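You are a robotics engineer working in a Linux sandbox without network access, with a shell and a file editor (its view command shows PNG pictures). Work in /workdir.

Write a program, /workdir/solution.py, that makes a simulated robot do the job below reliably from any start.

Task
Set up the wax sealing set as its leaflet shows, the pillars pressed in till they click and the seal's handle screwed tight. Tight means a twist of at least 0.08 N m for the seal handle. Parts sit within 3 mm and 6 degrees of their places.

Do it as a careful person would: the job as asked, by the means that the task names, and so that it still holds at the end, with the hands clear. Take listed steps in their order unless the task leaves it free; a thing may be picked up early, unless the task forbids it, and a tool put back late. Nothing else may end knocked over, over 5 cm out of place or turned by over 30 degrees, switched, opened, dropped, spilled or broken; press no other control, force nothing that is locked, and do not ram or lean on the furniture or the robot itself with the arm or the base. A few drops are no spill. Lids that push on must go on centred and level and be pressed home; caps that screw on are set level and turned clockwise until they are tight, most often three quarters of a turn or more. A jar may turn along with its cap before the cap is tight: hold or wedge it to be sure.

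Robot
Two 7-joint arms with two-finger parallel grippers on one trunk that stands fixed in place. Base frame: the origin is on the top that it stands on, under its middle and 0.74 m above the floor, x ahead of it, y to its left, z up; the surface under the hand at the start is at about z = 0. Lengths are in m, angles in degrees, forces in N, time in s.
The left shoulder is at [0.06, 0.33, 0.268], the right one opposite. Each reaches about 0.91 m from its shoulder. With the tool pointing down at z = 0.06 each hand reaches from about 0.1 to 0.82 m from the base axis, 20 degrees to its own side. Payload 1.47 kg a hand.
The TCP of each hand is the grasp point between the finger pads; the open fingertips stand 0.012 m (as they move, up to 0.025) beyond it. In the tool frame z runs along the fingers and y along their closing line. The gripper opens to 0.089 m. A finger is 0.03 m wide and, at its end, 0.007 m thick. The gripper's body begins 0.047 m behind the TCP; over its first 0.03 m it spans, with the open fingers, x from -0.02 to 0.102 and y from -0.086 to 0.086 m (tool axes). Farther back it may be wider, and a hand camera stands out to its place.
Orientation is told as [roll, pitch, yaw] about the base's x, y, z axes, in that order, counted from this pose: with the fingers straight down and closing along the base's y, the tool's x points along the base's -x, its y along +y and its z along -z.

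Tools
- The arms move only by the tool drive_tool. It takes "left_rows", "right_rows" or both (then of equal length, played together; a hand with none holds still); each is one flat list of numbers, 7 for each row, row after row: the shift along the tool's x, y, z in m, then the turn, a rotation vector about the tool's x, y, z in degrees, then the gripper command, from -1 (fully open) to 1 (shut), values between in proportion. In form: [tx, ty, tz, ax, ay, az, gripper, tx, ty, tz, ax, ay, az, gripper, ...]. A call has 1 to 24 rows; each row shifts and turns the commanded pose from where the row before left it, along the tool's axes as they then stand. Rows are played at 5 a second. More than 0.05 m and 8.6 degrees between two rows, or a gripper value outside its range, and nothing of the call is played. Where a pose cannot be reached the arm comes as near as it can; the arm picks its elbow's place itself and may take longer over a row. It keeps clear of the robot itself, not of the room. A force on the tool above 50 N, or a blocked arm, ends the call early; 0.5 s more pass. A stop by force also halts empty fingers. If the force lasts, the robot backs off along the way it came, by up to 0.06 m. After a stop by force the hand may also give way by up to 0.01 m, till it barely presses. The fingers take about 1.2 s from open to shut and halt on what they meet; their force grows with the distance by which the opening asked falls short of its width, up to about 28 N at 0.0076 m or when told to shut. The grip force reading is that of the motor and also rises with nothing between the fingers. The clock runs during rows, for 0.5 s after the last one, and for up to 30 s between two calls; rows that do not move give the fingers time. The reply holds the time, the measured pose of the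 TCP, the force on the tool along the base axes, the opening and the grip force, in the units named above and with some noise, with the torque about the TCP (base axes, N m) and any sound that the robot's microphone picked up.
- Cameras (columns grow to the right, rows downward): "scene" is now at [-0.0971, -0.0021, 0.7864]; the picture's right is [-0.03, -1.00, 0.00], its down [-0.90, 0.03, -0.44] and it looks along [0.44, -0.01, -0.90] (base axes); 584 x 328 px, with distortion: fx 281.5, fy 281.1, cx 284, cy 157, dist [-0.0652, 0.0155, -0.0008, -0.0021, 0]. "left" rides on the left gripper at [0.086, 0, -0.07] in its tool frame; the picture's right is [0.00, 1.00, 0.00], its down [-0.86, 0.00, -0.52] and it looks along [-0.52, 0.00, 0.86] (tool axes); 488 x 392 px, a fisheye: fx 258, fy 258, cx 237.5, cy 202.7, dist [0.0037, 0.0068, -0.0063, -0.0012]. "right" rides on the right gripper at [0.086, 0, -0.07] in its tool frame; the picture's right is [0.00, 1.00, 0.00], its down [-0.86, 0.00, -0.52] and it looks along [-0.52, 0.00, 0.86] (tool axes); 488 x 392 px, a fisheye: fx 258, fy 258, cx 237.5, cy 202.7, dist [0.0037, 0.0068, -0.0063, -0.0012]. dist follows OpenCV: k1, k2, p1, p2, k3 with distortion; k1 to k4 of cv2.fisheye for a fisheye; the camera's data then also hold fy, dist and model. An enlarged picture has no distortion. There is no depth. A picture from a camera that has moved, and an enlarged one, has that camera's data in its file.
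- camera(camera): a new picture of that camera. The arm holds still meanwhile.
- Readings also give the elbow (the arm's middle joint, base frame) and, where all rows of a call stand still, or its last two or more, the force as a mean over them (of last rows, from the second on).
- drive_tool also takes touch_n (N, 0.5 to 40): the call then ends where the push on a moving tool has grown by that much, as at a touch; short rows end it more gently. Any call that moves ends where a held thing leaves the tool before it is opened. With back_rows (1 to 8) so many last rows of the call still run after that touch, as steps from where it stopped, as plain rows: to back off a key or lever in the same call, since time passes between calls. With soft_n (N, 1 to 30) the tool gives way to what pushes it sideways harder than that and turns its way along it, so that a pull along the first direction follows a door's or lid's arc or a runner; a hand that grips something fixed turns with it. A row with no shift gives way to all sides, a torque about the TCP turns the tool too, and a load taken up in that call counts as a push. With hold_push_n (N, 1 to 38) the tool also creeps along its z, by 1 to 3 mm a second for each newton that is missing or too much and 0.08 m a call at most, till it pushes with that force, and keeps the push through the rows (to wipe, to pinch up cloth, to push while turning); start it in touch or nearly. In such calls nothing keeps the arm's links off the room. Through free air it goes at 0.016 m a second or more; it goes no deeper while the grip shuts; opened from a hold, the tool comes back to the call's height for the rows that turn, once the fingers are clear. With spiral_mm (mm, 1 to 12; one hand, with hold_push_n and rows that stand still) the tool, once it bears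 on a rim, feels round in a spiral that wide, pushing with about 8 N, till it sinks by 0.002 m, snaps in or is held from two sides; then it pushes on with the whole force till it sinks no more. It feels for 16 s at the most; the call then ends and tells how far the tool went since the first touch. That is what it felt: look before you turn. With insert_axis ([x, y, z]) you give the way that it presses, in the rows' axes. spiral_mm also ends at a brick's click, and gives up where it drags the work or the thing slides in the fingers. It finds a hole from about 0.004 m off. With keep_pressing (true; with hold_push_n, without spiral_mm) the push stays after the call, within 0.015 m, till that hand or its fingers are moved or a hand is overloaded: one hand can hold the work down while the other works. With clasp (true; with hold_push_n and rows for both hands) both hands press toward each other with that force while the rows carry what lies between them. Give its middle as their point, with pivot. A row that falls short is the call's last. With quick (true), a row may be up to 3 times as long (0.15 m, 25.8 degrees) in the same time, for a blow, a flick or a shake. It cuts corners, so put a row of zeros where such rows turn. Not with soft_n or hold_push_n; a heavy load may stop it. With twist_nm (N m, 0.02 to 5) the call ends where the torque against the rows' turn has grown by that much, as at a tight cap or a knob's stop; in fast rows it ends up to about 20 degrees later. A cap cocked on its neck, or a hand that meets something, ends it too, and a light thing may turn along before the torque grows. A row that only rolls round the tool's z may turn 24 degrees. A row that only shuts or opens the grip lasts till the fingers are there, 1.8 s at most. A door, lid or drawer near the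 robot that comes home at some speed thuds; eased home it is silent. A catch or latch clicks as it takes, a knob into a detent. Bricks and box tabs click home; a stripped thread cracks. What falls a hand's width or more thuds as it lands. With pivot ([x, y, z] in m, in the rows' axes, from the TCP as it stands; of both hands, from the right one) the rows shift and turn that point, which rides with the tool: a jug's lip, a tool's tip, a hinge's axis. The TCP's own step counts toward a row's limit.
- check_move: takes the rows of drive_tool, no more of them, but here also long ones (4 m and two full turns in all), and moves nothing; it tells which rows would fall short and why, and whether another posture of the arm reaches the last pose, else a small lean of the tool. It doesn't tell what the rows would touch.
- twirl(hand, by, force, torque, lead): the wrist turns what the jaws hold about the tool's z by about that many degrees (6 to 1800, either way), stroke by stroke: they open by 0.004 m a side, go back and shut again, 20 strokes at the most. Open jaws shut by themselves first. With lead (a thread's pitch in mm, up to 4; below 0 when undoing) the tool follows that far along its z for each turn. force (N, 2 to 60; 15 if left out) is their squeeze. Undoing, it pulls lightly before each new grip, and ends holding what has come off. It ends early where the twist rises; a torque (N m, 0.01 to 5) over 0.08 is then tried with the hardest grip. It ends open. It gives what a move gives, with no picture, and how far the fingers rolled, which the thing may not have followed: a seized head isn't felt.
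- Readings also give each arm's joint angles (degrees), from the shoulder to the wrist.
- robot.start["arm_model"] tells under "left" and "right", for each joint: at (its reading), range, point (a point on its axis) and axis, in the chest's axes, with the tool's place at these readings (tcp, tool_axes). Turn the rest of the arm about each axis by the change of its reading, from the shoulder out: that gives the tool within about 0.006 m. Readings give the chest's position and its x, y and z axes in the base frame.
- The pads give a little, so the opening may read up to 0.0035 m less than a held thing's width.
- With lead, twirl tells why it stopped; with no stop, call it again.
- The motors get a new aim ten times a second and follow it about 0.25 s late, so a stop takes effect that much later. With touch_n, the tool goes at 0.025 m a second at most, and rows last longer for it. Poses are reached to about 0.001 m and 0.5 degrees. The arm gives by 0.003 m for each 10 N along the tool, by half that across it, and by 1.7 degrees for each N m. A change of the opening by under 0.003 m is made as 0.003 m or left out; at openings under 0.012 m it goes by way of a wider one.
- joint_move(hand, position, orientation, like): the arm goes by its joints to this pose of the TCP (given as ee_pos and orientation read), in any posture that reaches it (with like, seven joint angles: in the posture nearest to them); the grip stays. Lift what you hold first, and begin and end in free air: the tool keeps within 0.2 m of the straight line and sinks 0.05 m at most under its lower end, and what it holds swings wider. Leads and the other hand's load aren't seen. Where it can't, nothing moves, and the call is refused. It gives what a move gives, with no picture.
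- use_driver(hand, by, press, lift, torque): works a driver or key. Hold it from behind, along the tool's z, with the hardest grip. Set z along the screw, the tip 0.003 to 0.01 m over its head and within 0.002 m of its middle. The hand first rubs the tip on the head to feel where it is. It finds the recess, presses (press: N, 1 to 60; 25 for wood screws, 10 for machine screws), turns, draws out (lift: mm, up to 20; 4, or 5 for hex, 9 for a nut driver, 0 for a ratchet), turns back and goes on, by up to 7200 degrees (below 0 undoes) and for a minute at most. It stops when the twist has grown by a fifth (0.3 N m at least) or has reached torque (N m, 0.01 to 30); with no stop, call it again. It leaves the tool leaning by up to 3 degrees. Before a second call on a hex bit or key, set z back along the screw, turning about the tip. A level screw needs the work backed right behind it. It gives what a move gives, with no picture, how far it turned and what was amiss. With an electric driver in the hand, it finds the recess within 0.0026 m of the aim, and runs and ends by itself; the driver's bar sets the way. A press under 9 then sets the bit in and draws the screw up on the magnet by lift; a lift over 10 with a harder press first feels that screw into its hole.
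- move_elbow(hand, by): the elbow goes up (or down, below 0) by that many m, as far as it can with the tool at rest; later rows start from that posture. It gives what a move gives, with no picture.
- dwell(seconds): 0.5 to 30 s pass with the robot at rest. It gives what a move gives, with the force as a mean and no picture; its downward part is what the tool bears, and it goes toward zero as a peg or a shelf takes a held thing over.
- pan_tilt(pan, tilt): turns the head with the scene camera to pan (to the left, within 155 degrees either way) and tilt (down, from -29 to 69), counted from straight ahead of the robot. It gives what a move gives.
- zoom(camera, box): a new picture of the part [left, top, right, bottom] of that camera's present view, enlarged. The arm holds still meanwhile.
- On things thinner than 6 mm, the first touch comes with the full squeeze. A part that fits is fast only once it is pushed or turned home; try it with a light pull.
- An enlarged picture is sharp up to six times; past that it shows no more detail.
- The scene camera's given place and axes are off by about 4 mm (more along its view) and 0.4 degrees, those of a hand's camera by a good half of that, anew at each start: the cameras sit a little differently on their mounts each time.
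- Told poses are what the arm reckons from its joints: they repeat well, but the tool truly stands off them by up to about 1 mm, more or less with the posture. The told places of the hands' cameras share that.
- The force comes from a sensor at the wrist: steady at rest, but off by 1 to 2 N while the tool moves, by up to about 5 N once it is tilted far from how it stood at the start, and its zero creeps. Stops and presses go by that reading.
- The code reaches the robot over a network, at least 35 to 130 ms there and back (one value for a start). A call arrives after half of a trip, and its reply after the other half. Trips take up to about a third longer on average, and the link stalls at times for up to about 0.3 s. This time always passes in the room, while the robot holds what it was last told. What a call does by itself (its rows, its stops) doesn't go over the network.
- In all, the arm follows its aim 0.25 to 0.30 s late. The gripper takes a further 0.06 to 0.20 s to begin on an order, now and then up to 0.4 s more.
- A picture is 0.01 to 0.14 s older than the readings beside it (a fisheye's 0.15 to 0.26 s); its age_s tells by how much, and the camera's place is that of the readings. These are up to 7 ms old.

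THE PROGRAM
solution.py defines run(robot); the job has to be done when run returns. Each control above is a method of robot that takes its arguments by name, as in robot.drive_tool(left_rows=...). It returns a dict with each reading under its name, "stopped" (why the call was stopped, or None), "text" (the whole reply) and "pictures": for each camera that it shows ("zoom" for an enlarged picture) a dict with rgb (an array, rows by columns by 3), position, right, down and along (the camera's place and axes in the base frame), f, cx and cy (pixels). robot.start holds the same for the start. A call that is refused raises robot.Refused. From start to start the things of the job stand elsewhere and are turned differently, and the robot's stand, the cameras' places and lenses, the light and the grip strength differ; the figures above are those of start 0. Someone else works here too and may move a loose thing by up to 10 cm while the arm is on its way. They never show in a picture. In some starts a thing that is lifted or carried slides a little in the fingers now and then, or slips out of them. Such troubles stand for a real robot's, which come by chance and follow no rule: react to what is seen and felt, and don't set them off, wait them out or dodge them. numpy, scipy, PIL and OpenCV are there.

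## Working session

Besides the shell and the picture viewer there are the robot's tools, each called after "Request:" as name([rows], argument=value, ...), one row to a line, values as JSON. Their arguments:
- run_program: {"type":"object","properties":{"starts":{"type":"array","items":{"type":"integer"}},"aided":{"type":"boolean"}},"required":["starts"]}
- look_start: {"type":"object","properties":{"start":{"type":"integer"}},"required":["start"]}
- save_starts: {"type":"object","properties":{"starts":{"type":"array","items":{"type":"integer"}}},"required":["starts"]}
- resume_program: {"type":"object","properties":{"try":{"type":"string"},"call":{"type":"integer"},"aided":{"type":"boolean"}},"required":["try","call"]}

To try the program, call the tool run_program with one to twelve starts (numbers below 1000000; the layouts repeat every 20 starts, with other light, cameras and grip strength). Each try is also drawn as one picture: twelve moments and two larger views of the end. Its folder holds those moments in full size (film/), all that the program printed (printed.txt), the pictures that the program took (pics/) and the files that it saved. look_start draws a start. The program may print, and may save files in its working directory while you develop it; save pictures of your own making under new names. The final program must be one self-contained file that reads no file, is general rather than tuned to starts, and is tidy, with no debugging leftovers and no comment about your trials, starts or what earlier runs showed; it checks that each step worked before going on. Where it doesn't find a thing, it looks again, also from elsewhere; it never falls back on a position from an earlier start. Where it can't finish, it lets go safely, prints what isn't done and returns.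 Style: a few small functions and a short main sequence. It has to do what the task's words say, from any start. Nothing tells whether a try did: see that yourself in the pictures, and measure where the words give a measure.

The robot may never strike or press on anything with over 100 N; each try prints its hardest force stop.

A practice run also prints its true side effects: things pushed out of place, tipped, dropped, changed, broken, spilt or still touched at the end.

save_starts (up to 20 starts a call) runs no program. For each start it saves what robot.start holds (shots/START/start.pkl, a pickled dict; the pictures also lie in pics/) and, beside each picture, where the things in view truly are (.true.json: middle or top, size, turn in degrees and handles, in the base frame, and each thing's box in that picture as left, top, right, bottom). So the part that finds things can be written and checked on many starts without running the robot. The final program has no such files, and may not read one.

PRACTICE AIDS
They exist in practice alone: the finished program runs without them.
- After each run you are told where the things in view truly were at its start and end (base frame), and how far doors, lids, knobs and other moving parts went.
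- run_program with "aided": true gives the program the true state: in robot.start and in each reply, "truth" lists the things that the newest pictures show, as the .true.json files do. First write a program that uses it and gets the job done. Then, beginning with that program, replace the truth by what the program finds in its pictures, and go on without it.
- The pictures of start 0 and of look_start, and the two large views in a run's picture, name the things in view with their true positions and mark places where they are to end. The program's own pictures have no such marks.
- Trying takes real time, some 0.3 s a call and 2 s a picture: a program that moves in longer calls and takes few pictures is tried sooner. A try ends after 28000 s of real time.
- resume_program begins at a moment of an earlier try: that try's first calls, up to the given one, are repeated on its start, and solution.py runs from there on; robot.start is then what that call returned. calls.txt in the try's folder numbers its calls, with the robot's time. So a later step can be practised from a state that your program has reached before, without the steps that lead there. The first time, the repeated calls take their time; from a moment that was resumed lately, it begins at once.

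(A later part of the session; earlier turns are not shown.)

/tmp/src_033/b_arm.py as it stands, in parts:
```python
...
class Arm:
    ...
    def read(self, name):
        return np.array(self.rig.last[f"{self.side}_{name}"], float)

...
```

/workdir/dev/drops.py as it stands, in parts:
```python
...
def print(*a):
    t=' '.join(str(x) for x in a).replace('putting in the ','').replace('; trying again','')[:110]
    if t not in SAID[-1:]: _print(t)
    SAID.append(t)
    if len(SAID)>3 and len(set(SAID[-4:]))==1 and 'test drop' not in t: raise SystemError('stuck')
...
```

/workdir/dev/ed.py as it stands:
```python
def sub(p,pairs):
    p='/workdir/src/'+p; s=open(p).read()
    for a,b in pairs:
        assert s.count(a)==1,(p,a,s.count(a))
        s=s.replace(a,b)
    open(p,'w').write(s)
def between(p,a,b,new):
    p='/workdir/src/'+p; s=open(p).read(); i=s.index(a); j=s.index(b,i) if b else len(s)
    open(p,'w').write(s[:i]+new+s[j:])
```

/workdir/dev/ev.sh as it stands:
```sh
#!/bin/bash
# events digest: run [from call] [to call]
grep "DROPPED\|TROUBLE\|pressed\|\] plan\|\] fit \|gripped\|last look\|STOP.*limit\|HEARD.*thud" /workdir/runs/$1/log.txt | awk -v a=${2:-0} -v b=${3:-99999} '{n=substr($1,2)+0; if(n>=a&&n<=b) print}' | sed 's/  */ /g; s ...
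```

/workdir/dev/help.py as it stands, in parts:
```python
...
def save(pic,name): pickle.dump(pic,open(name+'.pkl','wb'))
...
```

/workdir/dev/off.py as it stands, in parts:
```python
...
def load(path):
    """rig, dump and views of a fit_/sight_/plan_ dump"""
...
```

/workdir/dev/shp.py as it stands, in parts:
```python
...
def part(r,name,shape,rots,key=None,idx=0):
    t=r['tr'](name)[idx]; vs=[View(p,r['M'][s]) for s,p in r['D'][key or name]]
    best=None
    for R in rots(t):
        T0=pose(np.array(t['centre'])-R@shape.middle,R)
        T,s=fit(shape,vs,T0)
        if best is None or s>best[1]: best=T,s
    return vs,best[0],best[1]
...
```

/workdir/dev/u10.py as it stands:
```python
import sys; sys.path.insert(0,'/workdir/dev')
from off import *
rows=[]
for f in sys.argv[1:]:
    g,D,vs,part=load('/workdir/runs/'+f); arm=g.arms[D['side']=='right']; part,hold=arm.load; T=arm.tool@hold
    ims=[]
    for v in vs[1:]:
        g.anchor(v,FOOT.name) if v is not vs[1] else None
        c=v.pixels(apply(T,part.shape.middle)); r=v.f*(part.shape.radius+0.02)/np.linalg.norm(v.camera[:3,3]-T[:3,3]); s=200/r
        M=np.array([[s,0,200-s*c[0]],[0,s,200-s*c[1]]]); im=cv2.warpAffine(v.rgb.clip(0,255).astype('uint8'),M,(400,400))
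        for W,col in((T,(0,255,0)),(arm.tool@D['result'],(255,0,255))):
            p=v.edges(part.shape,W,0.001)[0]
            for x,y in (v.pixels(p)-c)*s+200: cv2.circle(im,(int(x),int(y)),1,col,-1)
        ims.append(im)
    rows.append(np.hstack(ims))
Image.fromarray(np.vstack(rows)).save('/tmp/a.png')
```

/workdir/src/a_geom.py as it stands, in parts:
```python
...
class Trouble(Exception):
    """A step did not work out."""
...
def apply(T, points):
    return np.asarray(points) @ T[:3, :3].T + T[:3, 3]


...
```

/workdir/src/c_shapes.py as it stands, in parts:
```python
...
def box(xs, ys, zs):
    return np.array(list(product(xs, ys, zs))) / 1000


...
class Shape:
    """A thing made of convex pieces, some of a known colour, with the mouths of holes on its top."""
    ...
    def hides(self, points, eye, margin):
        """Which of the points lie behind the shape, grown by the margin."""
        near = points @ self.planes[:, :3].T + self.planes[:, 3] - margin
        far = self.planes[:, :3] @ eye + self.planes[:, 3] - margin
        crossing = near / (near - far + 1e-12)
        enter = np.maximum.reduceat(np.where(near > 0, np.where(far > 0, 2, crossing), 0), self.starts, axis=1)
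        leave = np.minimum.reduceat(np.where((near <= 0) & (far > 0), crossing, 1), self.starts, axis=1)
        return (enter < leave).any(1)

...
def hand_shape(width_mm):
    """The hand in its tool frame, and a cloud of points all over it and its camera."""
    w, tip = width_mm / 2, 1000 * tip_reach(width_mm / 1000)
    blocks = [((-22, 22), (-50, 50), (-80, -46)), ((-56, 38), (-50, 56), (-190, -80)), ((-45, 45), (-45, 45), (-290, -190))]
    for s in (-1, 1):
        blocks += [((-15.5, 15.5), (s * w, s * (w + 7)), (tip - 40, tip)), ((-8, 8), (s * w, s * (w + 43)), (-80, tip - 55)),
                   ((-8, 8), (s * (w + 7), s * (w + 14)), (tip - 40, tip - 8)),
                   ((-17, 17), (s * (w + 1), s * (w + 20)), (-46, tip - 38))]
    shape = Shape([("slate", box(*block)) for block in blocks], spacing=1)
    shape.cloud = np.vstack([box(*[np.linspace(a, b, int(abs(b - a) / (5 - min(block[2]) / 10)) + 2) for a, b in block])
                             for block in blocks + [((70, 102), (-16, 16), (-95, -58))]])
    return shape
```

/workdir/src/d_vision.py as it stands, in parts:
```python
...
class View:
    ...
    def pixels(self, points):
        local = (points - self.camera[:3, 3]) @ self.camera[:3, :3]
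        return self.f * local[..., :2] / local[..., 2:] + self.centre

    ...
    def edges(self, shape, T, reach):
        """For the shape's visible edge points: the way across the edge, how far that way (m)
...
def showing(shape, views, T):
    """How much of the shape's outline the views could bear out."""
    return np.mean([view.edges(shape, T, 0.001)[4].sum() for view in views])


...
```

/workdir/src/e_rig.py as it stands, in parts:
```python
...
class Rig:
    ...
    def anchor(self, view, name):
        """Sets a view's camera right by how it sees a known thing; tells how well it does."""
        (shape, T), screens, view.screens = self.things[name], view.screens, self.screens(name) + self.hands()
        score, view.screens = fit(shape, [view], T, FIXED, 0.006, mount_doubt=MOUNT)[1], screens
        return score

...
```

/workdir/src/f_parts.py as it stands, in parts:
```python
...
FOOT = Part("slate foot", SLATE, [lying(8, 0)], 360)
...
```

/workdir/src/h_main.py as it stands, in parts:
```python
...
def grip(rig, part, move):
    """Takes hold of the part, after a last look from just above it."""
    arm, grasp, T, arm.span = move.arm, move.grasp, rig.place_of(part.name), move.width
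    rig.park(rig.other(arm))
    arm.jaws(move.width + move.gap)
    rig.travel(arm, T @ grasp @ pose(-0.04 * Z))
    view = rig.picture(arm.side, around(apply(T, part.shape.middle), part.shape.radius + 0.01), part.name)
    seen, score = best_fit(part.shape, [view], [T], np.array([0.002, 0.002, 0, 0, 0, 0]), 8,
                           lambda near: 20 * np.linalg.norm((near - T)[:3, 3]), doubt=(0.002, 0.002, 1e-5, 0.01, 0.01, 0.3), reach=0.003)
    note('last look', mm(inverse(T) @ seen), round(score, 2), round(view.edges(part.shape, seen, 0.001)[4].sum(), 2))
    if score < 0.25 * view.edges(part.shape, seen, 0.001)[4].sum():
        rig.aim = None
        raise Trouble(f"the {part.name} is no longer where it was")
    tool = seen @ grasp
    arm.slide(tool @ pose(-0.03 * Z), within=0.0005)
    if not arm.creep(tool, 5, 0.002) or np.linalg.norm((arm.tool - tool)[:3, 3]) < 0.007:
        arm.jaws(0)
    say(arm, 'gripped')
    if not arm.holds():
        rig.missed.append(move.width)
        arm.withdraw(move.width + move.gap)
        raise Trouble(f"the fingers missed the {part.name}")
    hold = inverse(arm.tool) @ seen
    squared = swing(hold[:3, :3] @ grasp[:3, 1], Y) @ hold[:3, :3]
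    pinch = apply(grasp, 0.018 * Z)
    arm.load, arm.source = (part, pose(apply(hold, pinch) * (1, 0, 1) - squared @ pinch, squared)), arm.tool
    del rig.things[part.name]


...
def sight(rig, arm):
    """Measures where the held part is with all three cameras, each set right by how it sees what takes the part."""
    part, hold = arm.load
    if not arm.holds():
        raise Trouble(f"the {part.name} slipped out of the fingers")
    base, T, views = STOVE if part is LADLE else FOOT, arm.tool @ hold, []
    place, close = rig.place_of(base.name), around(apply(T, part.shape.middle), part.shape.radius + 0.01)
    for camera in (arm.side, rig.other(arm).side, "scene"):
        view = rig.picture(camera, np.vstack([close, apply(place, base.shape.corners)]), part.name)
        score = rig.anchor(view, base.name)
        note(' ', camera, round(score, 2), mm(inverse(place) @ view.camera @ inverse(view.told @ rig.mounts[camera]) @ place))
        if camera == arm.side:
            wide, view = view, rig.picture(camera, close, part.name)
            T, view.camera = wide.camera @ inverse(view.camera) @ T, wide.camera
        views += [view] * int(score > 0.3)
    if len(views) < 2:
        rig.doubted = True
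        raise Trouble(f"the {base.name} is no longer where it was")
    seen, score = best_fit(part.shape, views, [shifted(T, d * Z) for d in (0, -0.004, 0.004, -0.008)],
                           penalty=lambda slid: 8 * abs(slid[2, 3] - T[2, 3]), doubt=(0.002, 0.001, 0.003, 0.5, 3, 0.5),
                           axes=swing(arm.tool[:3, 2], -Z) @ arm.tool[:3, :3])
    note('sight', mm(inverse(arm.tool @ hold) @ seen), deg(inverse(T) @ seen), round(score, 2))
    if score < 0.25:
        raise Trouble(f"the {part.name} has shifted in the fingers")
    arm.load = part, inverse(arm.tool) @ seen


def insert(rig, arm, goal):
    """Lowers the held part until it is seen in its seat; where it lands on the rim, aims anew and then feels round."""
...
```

```bash
cd /workdir; python3 - <<'E'
import sys; sys.path.insert(0,'dev')
from ed import *
s=open('src/h_main.py').read()
open('src/h_main.py','w').write(s.replace("view.edges(part.shape, seen, 0.001)[4].sum()","showing(part.shape, [view], seen)"))
sub('h_main.py',[("views += [view] * int(score > 0.3)","views += [view] * int(score > 0.3 or camera == arm.side)"),
    ("    if score < 0.25:\n        raise Trouble(f\"the {part.name} has shifted","    if score < 0.33 * showing(part.shape, views, seen):\n        raise Trouble(f\"the {part.name} has shifted")])
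E
dev/build.sh dev/none.py; python3 dev/u11.py die "038_start[23]3" 039_start20 039_start31 | grep "483\|505\|412\|497\|503"; awk '{n=substr($1,2)+0; if(n>=480&&n<=504) print}' runs/039_start31/log.txt | cut -c1-130; python3 dev/u10.py 039_start31/sight_497.pkl 039_start31/sight_503.pkl
```

```text
start23/sight_483 die [-0.3 -0.2  1.1] 0.42 1.0:0.81 0.6:0.69 0.0:0.00 
start33/sight_505 die [-0.9 -0.1 -0.4] 0.36 1.0:0.83 0.4:0.45 0.0:0.00 
start20/sight_412 die [-0.5  0.6  0.3] 0.42 1.0:0.85 0.6:0.57 0.0:0.00 
start31/sight_497 die [-2.7  2.3 -3.5] 0.42 1.0:0.67 0.9:0.26 0.4:0.74 
start31/sight_503 die [-0.8  0.3 -1.2] 0.37 1.0:0.86 0.6:0.39 0.0:0.00 
[485] last look [ 1.   0.1 -0. ] 0.69 1.0
[489]   gripped 828.9 z [0.2365, 0.0287, 0.039] w 0.0241 F [0.6, 0.7, 0.5] M [-0.13, 0.06, 0.02] 
[494]   left 0.35 [0.5 0.  0.3]
[496]   right 0.71 [-0.1 -0.5 -0.6]
[497]   scene 0.83 [ 0.1 -0.9 -0.5]
[497] sight [-3.8  0.4 -3.3] [-0.1  2.1  0.1] 0.42
[497] error [-2.8  3.  13. ]
[499] touch [ 0.7 -0.   0.1] [1.  0.6 1. ]
[500]   left 0.26 [ 0.6 -0.1  0.1]
[502]   right 0.7 [-0.1 -0.5 -0.6]
[503]   scene 0.61 [ 0.3 -0.7  0.2]
[503] sight [-0.6 -0.3 -0.4] [ 0.  -0.2  0. ] 0.13
[503] TROUBLE putting in the die the die has shifted in the fingers
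```

View /tmp/a.png

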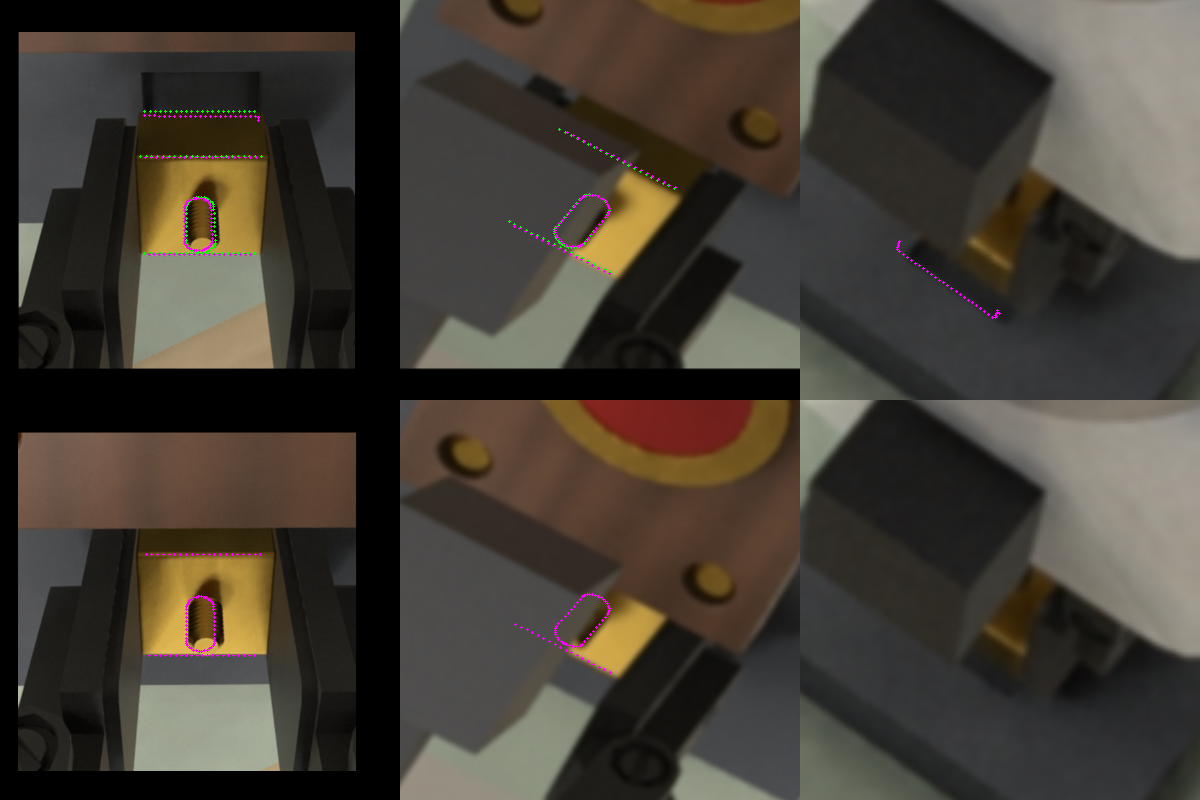

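```bash
cd /workdir; python3 - <<'E'
import sys; sys.path.insert(0,'dev')
from ed import *
sub('c_shapes.py',[('''        """Which of the points lie behind the shape, grown by the margin."""''','''        """Which of the points lie behind the shape, grown by the margin; a piece that holds the eye hides nothing."""'''),
("return (enter < leave).any(1)","return ((enter < leave) & (np.maximum.reduceat(far, self.starts) > 0)).any(1)"),
('''    shape = Shape([("slate", box(*block)) for block in blocks], spacing=1)''','''    camera = (70, 102), (-16, 16), (-95, -58)
    shape = Shape([("slate", box(*block)) for block in blocks] + [(None, box(*camera))], spacing=1)'''),
("for block in blocks + [((70, 102), (-16, 16), (-95, -58))]])","for block in blocks + [camera]])")])
E
dev/build.sh dev/none.py; python3 - <<'E'
import sys; sys.path.insert(0,'/workdir/dev')
from off import *
ims=[]
for f,k in [('039_start31/sight_497.pkl',2),('039_start31/sight_497.pkl',3),('038_start33/sight_505.pkl',3)]:
    g,D,vs,part=load('/workdir/runs/'+f); v=vs[k]; g.anchor(v,FOOT.name); arm=g.arms[D['side']=='right']
    im=v.rgb.clip(0,255).astype('uint8').copy(); im=(255*(im/255)**0.6).astype('uint8')
    for c,pts in arm.shape.pieces: cv2.polylines(im,[cv2.convexHull(v.pixels(apply(arm.tool,pts)).astype(np.int32))],True,(0,255,0) if c else (255,0,255),1)
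    ims.append(cv2.resize(im,(480,int(480*im.shape[0]/im.shape[1]))))
h=max(i.shape[0] for i in ims); Image.fromarray(np.hstack([np.pad(i,((0,h-i.shape[0]),(0,0),(0,0))) for i in ims])).save('/tmp/a.png')
E
```

```text
(no output)
```

View /tmp/a.png

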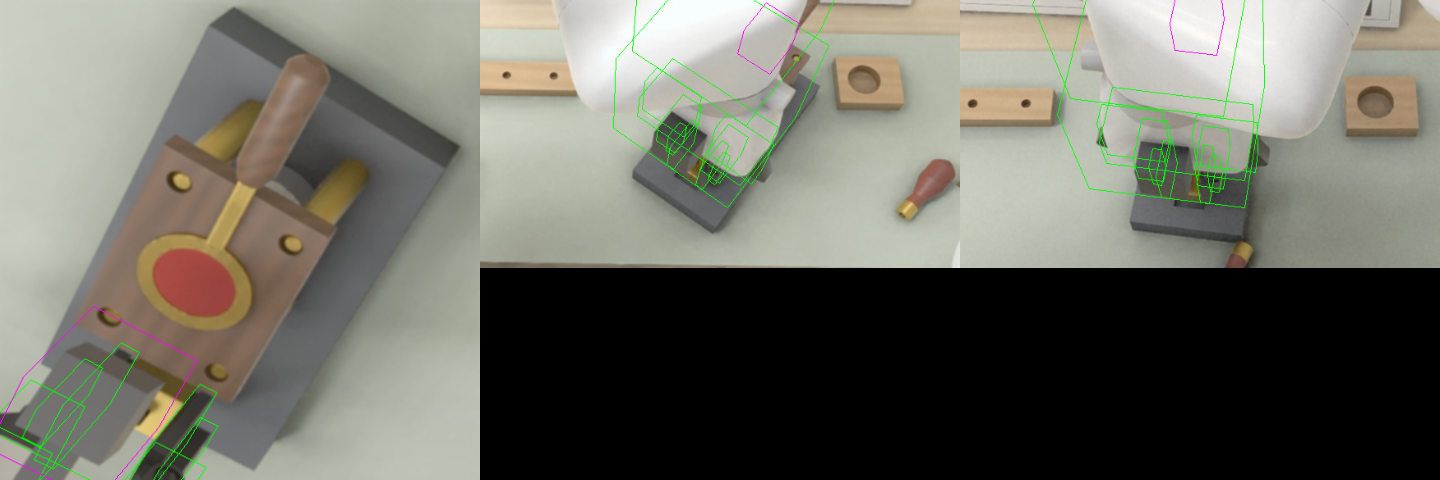

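```bash
cd /workdir; python3 dev/u11.py . 039_start31 039_start20 038_start33 > /tmp/o1; grep "die\|fingers" /tmp/o1 | cut -c1-90; python3 - <<'E'
import re,collections
d=collections.defaultdict(list)
for l in open('/tmp/o1'):
    p=re.findall(r'(\d\.\d):(\d\.\d\d)',l); n=l.split()[1]
    d[n].append(round(sum(float(a)*float(b) for a,b in p)/sum(float(a) for a,b in p),2))
for n in d: print(n,sorted(d[n])[:4],len(d[n]))
E
rm -rf /tmp/src_040; cp -r src /tmp/src_040
```

```text
start33/sight_505 die [-0.9 -0.1 -0.4] 0.36 1.0:0.83 0.4:0.45 0.0:0.00 
start33/sight_543 die [-1.2 -1.4 -0.2] 0.48 1.0:0.84 0.6:0.88 0.0:0.00 
start33/sight_550 die [0.4 2.  2. ] 0.47 1.0:0.85 0.7:0.83 0.0:0.00 
start33/sight_557 die [-0.2  0.8  0.3] 0.42 1.0:0.90 0.4:0.91 0.0:0.00 
start20/sight_412 die [-0.5  0.6  0.3] 0.42 1.0:0.85 0.6:0.57 0.0:0.00 
start20/sight_461 die [-0.5  0.1 -0.2] 0.55 1.0:0.86 0.4:0.48 0.6:0.86 
start20/sight_468 die [0.7 0.  0.1] 0.43 1.0:0.90 0.2:0.38 0.3:0.92 
start31/sight_497 die [ 0.3  0.1 -0.1] 0.28 1.0:0.81 0.0:0.61 0.0:0.00 
start31/sight_503 die [-0.1 -0.2 -0.4] 0.29 1.0:0.86 0.0:0.00 0.0:0.00 
start31/sight_541 die [0.7 0.3 0.3] 0.3 1.0:0.88 0.0:0.00 0.0:0.00 
start31/sight_548 die [-0.7 -0.1 -0.6] 0.3 1.0:0.90 0.0:0.00 0.0:0.00 
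pil [0.71, 0.71, 0.71, 0.71] 26
sto [0.68, 0.68, 0.72, 0.73] 6
spo [0.64, 0.67, 0.71, 0.77] 6
die [0.72, 0.74, 0.78, 0.81] 11
tea [0.71, 0.78, 0.79, 0.9] 6
han [0.54, 0.56, 0.64, 0.64] 6
```

Request:
run_program(starts=[34,35,36,37,38,39])

```text
start 34: the program ran to its end; ended at 1041 s after 522 calls; force stops 0; side effects: none; picture: runs/040_start34/film.png
truly, at the start (base frame, m): slate foot middle [0.274, -0.124, 0.018], turned -90.0 degrees; tea light middle [0.254, 0.016, 0.016], turned -90.0 degrees; stove plate middle [0.254, 0.11, 0.02], turned -90.0 degrees; melting spoon middle [0.377, -0.151, 0.015], turned 73.0 degrees; seal die middle [0.193, -0.165, 0.02], turned 55.0 degrees; brass pillar middle [0.354, 0.146, 0.046], turned -90.0 degrees; brass pillar middle [0.354, 0.101, 0.046], turned -90.0 degrees; brass pillar middle [0.354, 0.056, 0.046], turned -90.0 degrees; brass pillar middle [0.354, 0.011, 0.046], turned -90.0 degrees; seal handle middle [0.339, -0.377, 0.019], turned 40.0 degrees; sealing leaflet middle [0.534, -0.174, 0.133], turned -92.0 degrees; sealing project board middle [0.294, -0.124, 0.012], turned -90.0 degrees; painting cloth middle [0.311, 0.357, 0.02], its own corners [[0.293, 0.354, 0.001], [0.252, 0.276, 0.007], [0.356, 0.327, 0.001], [0.405, 0.463, 0.018]], 29% lying open
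truly, at the end (base frame, m): slate foot middle [0.274, -0.124, 0.018], turned -90.0 degrees; tea light middle [0.274, -0.09, 0.031], turned -87.0 degrees; stove plate middle [0.275, -0.09, 0.08], turned 90.0 degrees; melting spoon middle [0.275, -0.05, 0.083], turned 91.0 degrees; seal die middle [0.274, -0.182, 0.036], turned -88.0 degrees; brass pillar middle [0.255, -0.122, 0.052], turned -87.0 degrees; brass pillar middle [0.293, -0.122, 0.052], turned 95.0 degrees; brass pillar middle [0.293, -0.058, 0.052], turned -83.0 degrees; brass pillar middle [0.255, -0.058, 0.052], turned 91.0 degrees; seal handle middle [0.274, -0.182, 0.071], turned -92.0 degrees; sealing leaflet middle [0.534, -0.174, 0.133], turned -92.0 degrees; painting cloth middle [0.311, 0.357, 0.02], its own corners [[0.293, 0.354, 0.001], [0.252, 0.276, 0.007], [0.356, 0.327, 0.001], [0.405, 0.463, 0.018]], 29% lying open; address label middle [0.287, 0.582, 0.075], turned -90.0 degrees; label feeder middle [0.325, 0.582, 0.038], turned -90.0 degrees
The set stands as its leaflet shows.

start 35: the program ran to its end; ended at 1046 s after 518 calls; force stops 0; side effects: none; picture: runs/040_start35/film.png
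truly, at the start (base frame, m): slate foot middle [0.307, 0.032, 0.018], turned 101.0 degrees; tea light middle [0.177, 0.31, 0.016], turned -89.0 degrees; stove plate middle [0.254, 0.253, 0.02], turned -89.0 degrees; melting spoon middle [0.361, -0.111, 0.023], turned 15.0 degrees; seal die middle [0.284, -0.266, 0.02], turned 9.0 degrees; brass pillar middle [0.354, 0.291, 0.046], turned -89.0 degrees; brass pillar middle [0.355, 0.246, 0.046], turned -89.0 degrees; brass pillar middle [0.356, 0.201, 0.046], turned -89.0 degrees; brass pillar middle [0.357, 0.156, 0.046], turned -89.0 degrees; seal handle middle [0.38, -0.218, 0.019], turned 90.0 degrees; sealing leaflet middle [0.566, 0.01, 0.133], turned -89.0 degrees; sealing project board middle [0.3, 0.02, 0.012], turned -89.0 degrees; painting cloth middle [0.311, 0.507, 0.02], its own corners [[0.293, 0.504, 0.001], [0.252, 0.426, 0.007], [0.356, 0.477, 0.001], [0.405, 0.613, 0.018]], 29% lying open
truly, at the end (base frame, m): slate foot middle [0.307, 0.032, 0.018], turned 101.0 degrees; tea light middle [0.314, -0.002, 0.031], turned -18.0 degrees; stove plate middle [0.314, -0.002, 0.08], turned 101.0 degrees; melting spoon middle [0.322, -0.04, 0.083], turned -79.0 degrees; seal die middle [0.296, 0.089, 0.036], turned 11.0 degrees; brass pillar middle [0.301, -0.036, 0.052], turned -93.0 degrees; brass pillar middle [0.289, 0.027, 0.052], turned -100.0 degrees; brass pillar middle [0.326, 0.034, 0.052], turned -95.0 degrees; brass pillar middle [0.339, -0.029, 0.052], turned 89.0 degrees; seal handle middle [0.296, 0.089, 0.071], turned -67.0 degrees; painting cloth middle [0.311, 0.507, 0.02], its own corners [[0.293, 0.504, 0.001], [0.252, 0.426, 0.007], [0.356, 0.477, 0.001], [0.405, 0.613,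 0.018]], 29% lying open
The set stands as its leaflet shows.

start 36: the program ran to its end; ended at 1230 s after 626 calls; force stops 0; side effects: none; picture: runs/040_start36/film.png
truly, at the start (base frame, m): slate foot middle [0.263, 0.052, 0.018], turned -21.0 degrees; tea light middle [0.344, 0.375, 0.013], turned 124.0 degrees; stove plate middle [0.207, 0.287, 0.02], turned -90.0 degrees; melting spoon middle [0.304, -0.147, 0.023], turned -90.0 degrees; seal die middle [0.164, -0.247, 0.02], turned 152.0 degrees; brass pillar middle [0.307, 0.323, 0.046], turned -90.0 degrees; brass pillar middle [0.307, 0.278, 0.046], turned -90.0 degrees; brass pillar middle [0.306, 0.233, 0.046], turned -90.0 degrees; brass pillar middle [0.306, 0.188, 0.046], turned -90.0 degrees; seal handle middle [0.362, -0.197, 0.017], turned -22.0 degrees; sealing leaflet middle [0.508, 0.068, 0.133], turned -91.0 degrees; painting cloth middle [0.261, 0.557, 0.02], its own corners [[0.243, 0.554, 0.001], [0.202, 0.476, 0.007], [0.306, 0.527, 0.001], [0.356, 0.663, 0.018]], 29% lying open; sealing project board middle [0.245, 0.053, 0.012], turned -90.0 degrees
truly, at the end (base frame, m): slate foot middle [0.262, 0.053, 0.018], turned -21.0 degrees; tea light middle [0.23, 0.064, 0.031], turned -151.0 degrees; stove plate middle [0.23, 0.065, 0.08], turned -21.0 degrees; melting spoon middle [0.193, 0.079, 0.083], turned 159.0 degrees; seal die middle [0.316, 0.032, 0.036], turned -109.0 degrees; brass pillar middle [0.253, 0.036, 0.052], turned 177.0 degrees; brass pillar middle [0.193, 0.059, 0.052], turned -96.0 degrees; brass pillar middle [0.207, 0.094, 0.052], turned 88.0 degrees; brass pillar middle [0.267, 0.071, 0.052], turned 94.0 degrees;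 seal handle middle [0.316, 0.032, 0.071], turned 24.0 degrees; painting cloth middle [0.261, 0.557, 0.02], its own corners [[0.243, 0.554, 0.001], [0.202, 0.476, 0.007], [0.306, 0.527, 0.001], [0.356, 0.663, 0.018]], 29% lying open
putting in the die: the left hand was stopped: stopped in row 3 (left hand): the held thing left the tool; the commanded pose is now the measured one; trying again
putting in the die: the die is no longer where it was; trying again
The set stands as its leaflet shows.

start 37: the program ran to its end; ended at 919 s after 481 calls; force stops 0; side effects: none; picture: runs/040_start37/film.png
truly, at the start (base frame, m): slate foot middle [0.324, -0.074, 0.018], turned -90.0 degrees; tea light middle [0.24, -0.142, 0.016], turned 31.0 degrees; stove plate middle [0.304, 0.16, 0.02], turned -90.0 degrees; melting spoon middle [0.436, -0.036, 0.015], turned -99.0 degrees; seal die middle [0.312, -0.372, 0.02], turned -37.0 degrees; brass pillar middle [0.404, 0.196, 0.046], turned -90.0 degrees; brass pillar middle [0.404, 0.151, 0.046], turned -90.0 degrees; brass pillar middle [0.404, 0.106, 0.046], turned -90.0 degrees; brass pillar middle [0.404, 0.061, 0.046], turned -90.0 degrees; seal handle middle [0.299, -0.195, 0.02], turned 64.0 degrees; sealing leaflet middle [0.592, 0.046, 0.133], turned -92.0 degrees; sealing project board middle [0.344, -0.074, 0.012], turned -90.0 degrees; painting cloth middle [0.361, 0.407, 0.02], its own corners [[0.343, 0.404, 0.001], [0.302, 0.326, 0.007], [0.406, 0.377, 0.001], [0.455, 0.513, 0.018]], 29% lying open
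truly, at the end (base frame, m): slate foot middle [0.324, -0.074, 0.018], turned -90.0 degrees; tea light middle [0.324, -0.04, 0.031], turned 150.0 degrees; stove plate middle [0.324, -0.04, 0.08], turned -90.0 degrees; melting spoon middle [0.323, -0.001, 0.083], turned 90.0 degrees; seal die middle [0.324, -0.132, 0.036], turned -89.0 degrees; brass pillar middle [0.305, -0.072, 0.052], turned -100.0 degrees; brass pillar middle [0.343, -0.008, 0.052], turned 79.0 degrees; brass pillar middle [0.343, -0.072, 0.052], turned -89.0 degrees; brass pillar middle [0.305, -0.008, 0.052], turned -90.0 degrees; seal handle middle [0.324, -0.132, 0.071], turned -63.0 degrees; painting cloth middle [0.361, 0.407, 0.02], its own corners [[0.343, 0.404, 0.001], [0.302, 0.326, 0.007], [0.406, 0.377, 0.001], [0.455, 0.513, 0.018]], 29% lying open; address label middle [0.337, 0.632, 0.075], turned -90.0 degrees; label feeder middle [0.375, 0.632, 0.038], turned -90.0 degrees
The set stands as its leaflet shows.

start 38: the program ran to its end; ended at 1023 s after 525 calls; force stops 0; side effects: none; picture: runs/040_start38/film.png
truly, at the start (base frame, m): slate foot middle [0.292, 0.034, 0.018], turned -178.0 degrees; tea light middle [0.341, 0.31, 0.014], turned -112.0 degrees; stove plate middle [0.263, 0.231, 0.02], turned -93.0 degrees; melting spoon middle [0.364, -0.138, 0.015], turned -31.0 degrees; seal die middle [0.393, -0.253, 0.02], turned -107.0 degrees; brass pillar middle [0.365, 0.261, 0.046], turned -93.0 degrees; brass pillar middle [0.363, 0.216, 0.046], turned -93.0 degrees; brass pillar middle [0.36, 0.172, 0.046], turned -93.0 degrees; brass pillar middle [0.357, 0.127, 0.046], turned -93.0 degrees; seal handle middle [0.238,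 -0.106, 0.019], turned -24.0 degrees; sealing leaflet middle [0.56, 0.05, 0.133], turned -93.0 degrees; painting cloth middle [0.311, 0.507, 0.02], its own corners [[0.293, 0.504, 0.001], [0.252, 0.426, 0.007], [0.356, 0.477, 0.001], [0.405, 0.613, 0.018]], 29% lying open; sealing project board middle [0.29, -0.005, 0.012], turned -93.0 degrees; address label middle [0.287, 0.732, 0.075], turned -90.0 degrees
truly, at the end (base frame, m): slate foot middle [0.292, 0.034, 0.018], turned -178.0 degrees; tea light middle [0.326, 0.035, 0.031], turned 167.0 degrees; stove plate middle [0.326, 0.035, 0.08], turned -179.0 degrees; melting spoon middle [0.366, 0.036, 0.083], turned 2.0 degrees; seal die middle [0.234, 0.032, 0.036], turned 3.0 degrees; brass pillar middle [0.294, 0.053, 0.052], turned -90.0 degrees; brass pillar middle [0.359, 0.017, 0.052], turned -97.0 degrees; brass pillar middle [0.358, 0.055, 0.052], turned -98.0 degrees; brass pillar middle [0.295, 0.015, 0.052], turned 83.0 degrees; seal handle middle [0.234, 0.032, 0.071], turned -67.0 degrees; painting cloth middle [0.311, 0.507, 0.02], its own corners [[0.293, 0.504, 0.001], [0.252, 0.426, 0.007], [0.356, 0.477, 0.001], [0.405, 0.613, 0.018]], 29% lying open
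The set stands as its leaflet shows.

start 39: the program ran to its end; ended at 1418 s after 729 calls; force stops 0; side effects: none; picture: runs/040_start39/film.png
truly, at the start (base frame, m): slate foot middle [0.328, -0.06, 0.018], turned 162.0 degrees; tea light middle [0.326, 0.25, 0.008], turned 88.0 degrees; stove plate middle [0.246, 0.152, 0.02], turned -89.0 degrees; melting spoon middle [0.326, -0.264, 0.024], turned 105.0 degrees; seal die middle [0.183, -0.195, 0.02], turned 110.0 degrees; brass pillar middle [0.345, 0.19, 0.046], turned -89.0 degrees; brass pillar middle [0.346, 0.145, 0.046], turned -89.0 degrees; brass pillar middle [0.347, 0.1, 0.046], turned -89.0 degrees; brass pillar middle [0.347, 0.055, 0.046], turned -89.0 degrees; seal handle middle [0.399, -0.31, 0.019], turned 96.0 degrees; sealing leaflet middle [0.56, -0.029, 0.133], turned -92.0 degrees; sealing project board middle [0.29, -0.081, 0.012], turned -89.0 degrees; painting cloth middle [0.311, 0.407, 0.02], its own corners [[0.293, 0.404, 0.001], [0.252, 0.326, 0.007], [0.356, 0.377, 0.001], [0.406, 0.513, 0.018]], 29% lying open
truly, at the end (base frame, m): slate foot middle [0.328, -0.059, 0.018], turned 161.0 degrees; tea light middle [0.36, -0.071, 0.031], turned -13.0 degrees; stove plate middle [0.361, -0.07, 0.08], turned 161.0 degrees; melting spoon middle [0.398, -0.083, 0.083], turned -19.0 degrees; seal die middle [0.273, -0.04, 0.036], turned -109.0 degrees; brass pillar middle [0.336, -0.042, 0.052], turned 14.0 degrees; brass pillar middle [0.384, -0.099, 0.052], turned -87.0 degrees; brass pillar middle [0.324, -0.078, 0.052], turned 36.0 degrees; brass pillar middle [0.397, -0.063, 0.052], turned -88.0 degrees; seal handle middle [0.273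, -0.04, 0.071], turned -54.0 degrees; painting cloth middle [0.311, 0.407, 0.02], its own corners [[0.293, 0.404, 0.001], [0.252, 0.326, 0.007], [0.356, 0.377, 0.001], [0.406, 0.513, 0.018]], 29% lying open; address label middle [0.287, 0.632, 0.075], turned -90.0 degrees
putting in the pillar 3: the left hand was stopped: stopped in row 10 (left hand): the held thing left the tool; the commanded pose is now the measured one; trying again
putting in the pillar 4: the left hand was stopped: stopped in row 4 (left hand): the held thing left the tool; the commanded pose is now the measured one; trying again
putting in the pillar 4: the pillar 4 is no longer where it was; trying again
putting in the die: the die does not go in; trying again
The set stands as its leaflet shows.
```

```bash
cd /workdir; dev/ev.sh 040_start36 0 9999 110| grep -B3 -A4 "TROUBLE" | tail -22; echo; dev/ev.sh 040_start39 0 9999 110 | grep -B3 -A3 "TROUBLE pillar"; a=$(grep "does not go in" runs/040_start39/log.txt | sed 's/\[\([0-9]*\)\].*/\1/'); awk -v a=$a '{n=substr($1,2)+0; if(n>=a-50&&n<=a+70) print}' runs/040_start39/log.txt | grep -v "\]   \(left\|right\|scene\)\|level" | sed 's/  */ /g' | cut -c1-120
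```

```text
[450] plan left True [0. 0. 31.5] [-0. -0. -90.] 0.024 0.018 [316.7 30.3 24.]
[453] last look [0.5 -0.1 -0.] 0.76 1.0
[457] gripped [0.2159, -0.054, 0.0397] w 0.0239 F [-0.1, 0.3, 0.7]
[459] TROUBLE die the left hand was stopped: stopped in row 3 (left hand): the held thing left the tool; the c
[471] fit die [219.9 -47.7 8.3] 0.0 0.65
[471] plan left True [0. 0. 31.5] [0. 0. 180.] 0.024 0.018 [316.7 30.3 24.]
[474] last look [0. -0.1 0.] 0.01 1.0
[474] TROUBLE die the die is no longer where it was
[484] fit die [208.7 -39.1 36.7] 56.9 0.0
[498] fit die [149.4 -64.7 7.9] 0.0 0.68
[498] plan left True [-0. -0.5 31.8] [-5.9 -5.9 -89.9] 0.024 0.018 [316.7 30.3 24.]
[501] last look [-0.1 -0.5 0.] 0.78 1.0

[199] last look [0.4 0. 0.] 0.66 1.0
[202] gripped [0.3455, 0.1901, 0.0745] w 0.012 F [0.0, -0.6, -0.2]
[205] HEARD ['heard: thud'] drive_tool
[205] TROUBLE pillar 3 the left hand was stopped: stopped in row 10 (left hand): the held thing left the tool;
[212] fit pillar 3 [323.4 6.9 54.6] 134.0 0.26
[218] fit pillar 3 [334.7 38.8 25.8] 80.4 0.69
[231] fit pillar 3 [313.2 -18.1 36.2] 99.8 0.8
--
[291] last look [-0.4 -0.4 0.] 0.67 1.0
[294] gripped [0.3472, 0.0998, 0.0729] w 0.012 F [0.8, -0.6, 0.0]
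[297] HEARD ['heard: thud'] drive_tool
[297] TROUBLE pillar 4 the left hand was stopped: stopped in row 4 (left hand): the held thing left the tool; 
[305] fit pillar 4 [319.2 81.8 10.4] 86.7 0.0
[317] fit pillar 4 [286. 38.9 13.5] 90.1 0.78
[322] fit pillar 4 [286.2 38.9 14.1] 90.0 0.7
[322] plan left True [-23.7 0. 38.4] [0. -45. 0.] 0.012 0.018 [324.5 -79.9 22.]
[328] last look [0. 0.3 -0.2] 0.02 1.0
[328] TROUBLE pillar 4 the pillar 4 is no longer where it was
[338] fit pillar 4 [237.8 29.5 13.6] 89.1 0.31
[343] fit pillar 4 [276.8 40.6 14.2] 90.5 0.71
[359] fit pillar 4 [277.1 40.2 14.] 89.9 0.73
[536] fit die [ 182.6 -195.5 7.9] 0.0 0.66
[536] == die seat [ 37.9 173.6 -16.1] [ 0. 0. 128.9] False
[536] plan left True [-0. -0.5 31.8] [ -5.9 -5.9 -89.9] 0.024 0.018 [273.6 -42.9 24. ]
[539] last look [ 0.1 0.2 -0. ] 0.72 1.0
[543] gripped 966.7 z [0.1825, -0.1956, 0.0396] w 0.0241 F [0.3, -0.9, 0.4] M [0.07, 0.01, -0.02] 
[551] sight [1.1 0.5 0.2] [-0.3 0. -0. ] 0.62
[551] error [-0. -1. 16.5]
[554] touch [0.4 0.1 0.3] [ 0.7 -0.6 0.5]
[558] sight [ 0.3 -0.2 2.4] [-1.5 -0.1 0.1] 0.24
[558] error [-0.3 -0.7 2.7]
[560] touch [-0. 0.1 2.6] [ 0.5 -0.7 0.2]
[561] STOP drive_tool stopped in row 5 (left hand): it sank and bears again, or is held from two sides; the commanded po
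[561] spiral [ 0.8 -0.8 2.9] stopped in row 5 (left hand): it sank and bears again, or is held from
[565] sight [ 0.1 -0.4 0.4] [-1.6 -0.1 0.1] 0.39
[565] error [-1.4 -0.6 3.2]
[568] touch [-0. 0.1 5.3] [-0.3 -0.3 -0.1]
[569] STOP drive_tool stopped in row 5 (left hand): it sank and bears again, or is held from two sides; the commanded po
[569] spiral [-1.2 -1. 3.4] stopped in row 5 (left hand): it sank and bears again, or is held from
[573] sight [ 1.9 -0.6 0. ] [-1.7 0.1 0.3] 0.4
[573] error [-1.8 -0.2 3.4]
[576] touch [-0.8 0.2 7.5] [ 0.2 -0.8 0.4]
[577] STOP drive_tool stopped in row 5 (left hand): it sank and bears again, or is held from two sides; the commanded po
[577] spiral [ 0.7 -1.2 3.4] stopped in row 5 (left hand): it sank and bears again, or is held from
[581] sight [ 0.1 -0.3 0.4] [-1.9 0. 0.4] 0.43
[581] error [-1.7 -0.3 3.8]
[584] touch [0.6 0.3 5.9] [-0.2 -3.2 -0.8]
[585] STOP drive_tool stopped in row 5 (left hand): it sank and bears again, or is held from two sides; the commanded po
[585] spiral [ 0.2 -1.7 3.7] stopped in row 5 (left hand): it sank and bears again, or is held from
[585] TROUBLE putting in the die the die does not go in
[606] fit die [ 182.4 -197.1 8. ] 0.0 0.64
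[606] == die seat [ 37.6 175.2 -16.1] [ 0. 0. 128.6] False
[606] plan left True [-0. -0.5 31.8] [ -5.9 -5.9 -89.9] 0.024 0.018 [273.6 -42.9 24. ]
[609] last look [ 0.2 -0.2 -0. ] 0.71 1.0
[612] gripped 1094.3 z [0.1818, -0.1979, 0.0391] w 0.0241 F [0.2, -1.1, -0.2] M [0.07, 0.0, 0.0] 
[621] sight [-3.2 -0.4 1. ] [-2.2 0.2 -0. ] 0.64
[621] error [-1. -3.4 16.4]
[624] touch [-0. -0.2 1.3] [-0.1 -0.6 0.5]
[628] sight [-0. 1.1 0. ] [ 2.3 0.2 -0.3] 0.52
[628] error [-0.9 0.3 1.3]
[635] fit die [273.9 -40. 23.4] 0.0 0.78
[640] fit slate foot [328. -59.3 8.1] 0.0 0.82
[646] fit die [272.3 -39.9 24. ] 4.3 0.78
[646] == die seat [ 1. -0.3 0. ] [ -6.6 -1. 179.7] True
[646] CHECKPOINT handle 1152.4 cpu 218
```

```bash
cd /workdir; python3 dev/u10.py 040_start39/sight_551.pkl 040_start39/sight_558.pkl 040_start39/sight_573.pkl;  grep -E "^(55[1-4]|559|56[0-1]|56[6-9]) " -A1 runs/040_start39/trace.txt | grep -v "joints allow\|^--" | sed 's/q=\[[^]]*\]//' | cut -c1-200
```

```text
552 drive_tool left n=3 [0.2729, -0.0413, 0.0621] [0.0, -7.0, 162.0]  w=0.0241 F=[0.3, -0.4, -0.4]  []
553 drive_tool left n=3 [0.2729, -0.0421, 0.0623] [-0.3, -7.1, 161.8]  w=0.0241 F=[0.6, -0.6, -0.9]  []
554 drive_tool left n=10 [0.2729, -0.0421, 0.0558] [-0.3, -7.1, 161.8]  w=0.0241 F=[0.7, -0.6, 0.5]  []
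559 drive_tool left n=3 [0.2724, -0.0411, 0.06] [0.0, -5.8, 161.8]  w=0.0241 F=[0.6, -1.1, -0.8]  []
560 drive_tool left n=10 [0.2727, -0.0411, 0.0557] [0.0, -5.7, 161.5]  w=0.0241 F=[0.5, -0.7, 0.2]  []
561 drive_tool left n=5 [0.2711, -0.0416, 0.0559] [-0.2, -4.8, 162.1]  w=0.0241 F=[0.6, -0.5, 0.4]  []
566 drive_tool left n=3 [0.2721, -0.0413, 0.0599] [-0.4, -4.3, 161.6]  w=0.0241 F=[0.6, -1.2, -0.5]  []
567 drive_tool left n=3 [0.272, -0.0412, 0.0596] [-0.6, -3.9, 161.6]  w=0.0241 F=[0.2, -0.8, -0.9]  []
568 drive_tool left n=10 [0.2721, -0.0411, 0.0579] [-0.6, -3.9, 161.6]  w=0.0241 F=[-0.3, -0.3, -0.1]  []
569 drive_tool left n=5 [0.2714, -0.0392, 0.056] [0.2, -3.6, 161.3]  w=0.0241 F=[0.6, -1.5, 0.0]  []
```

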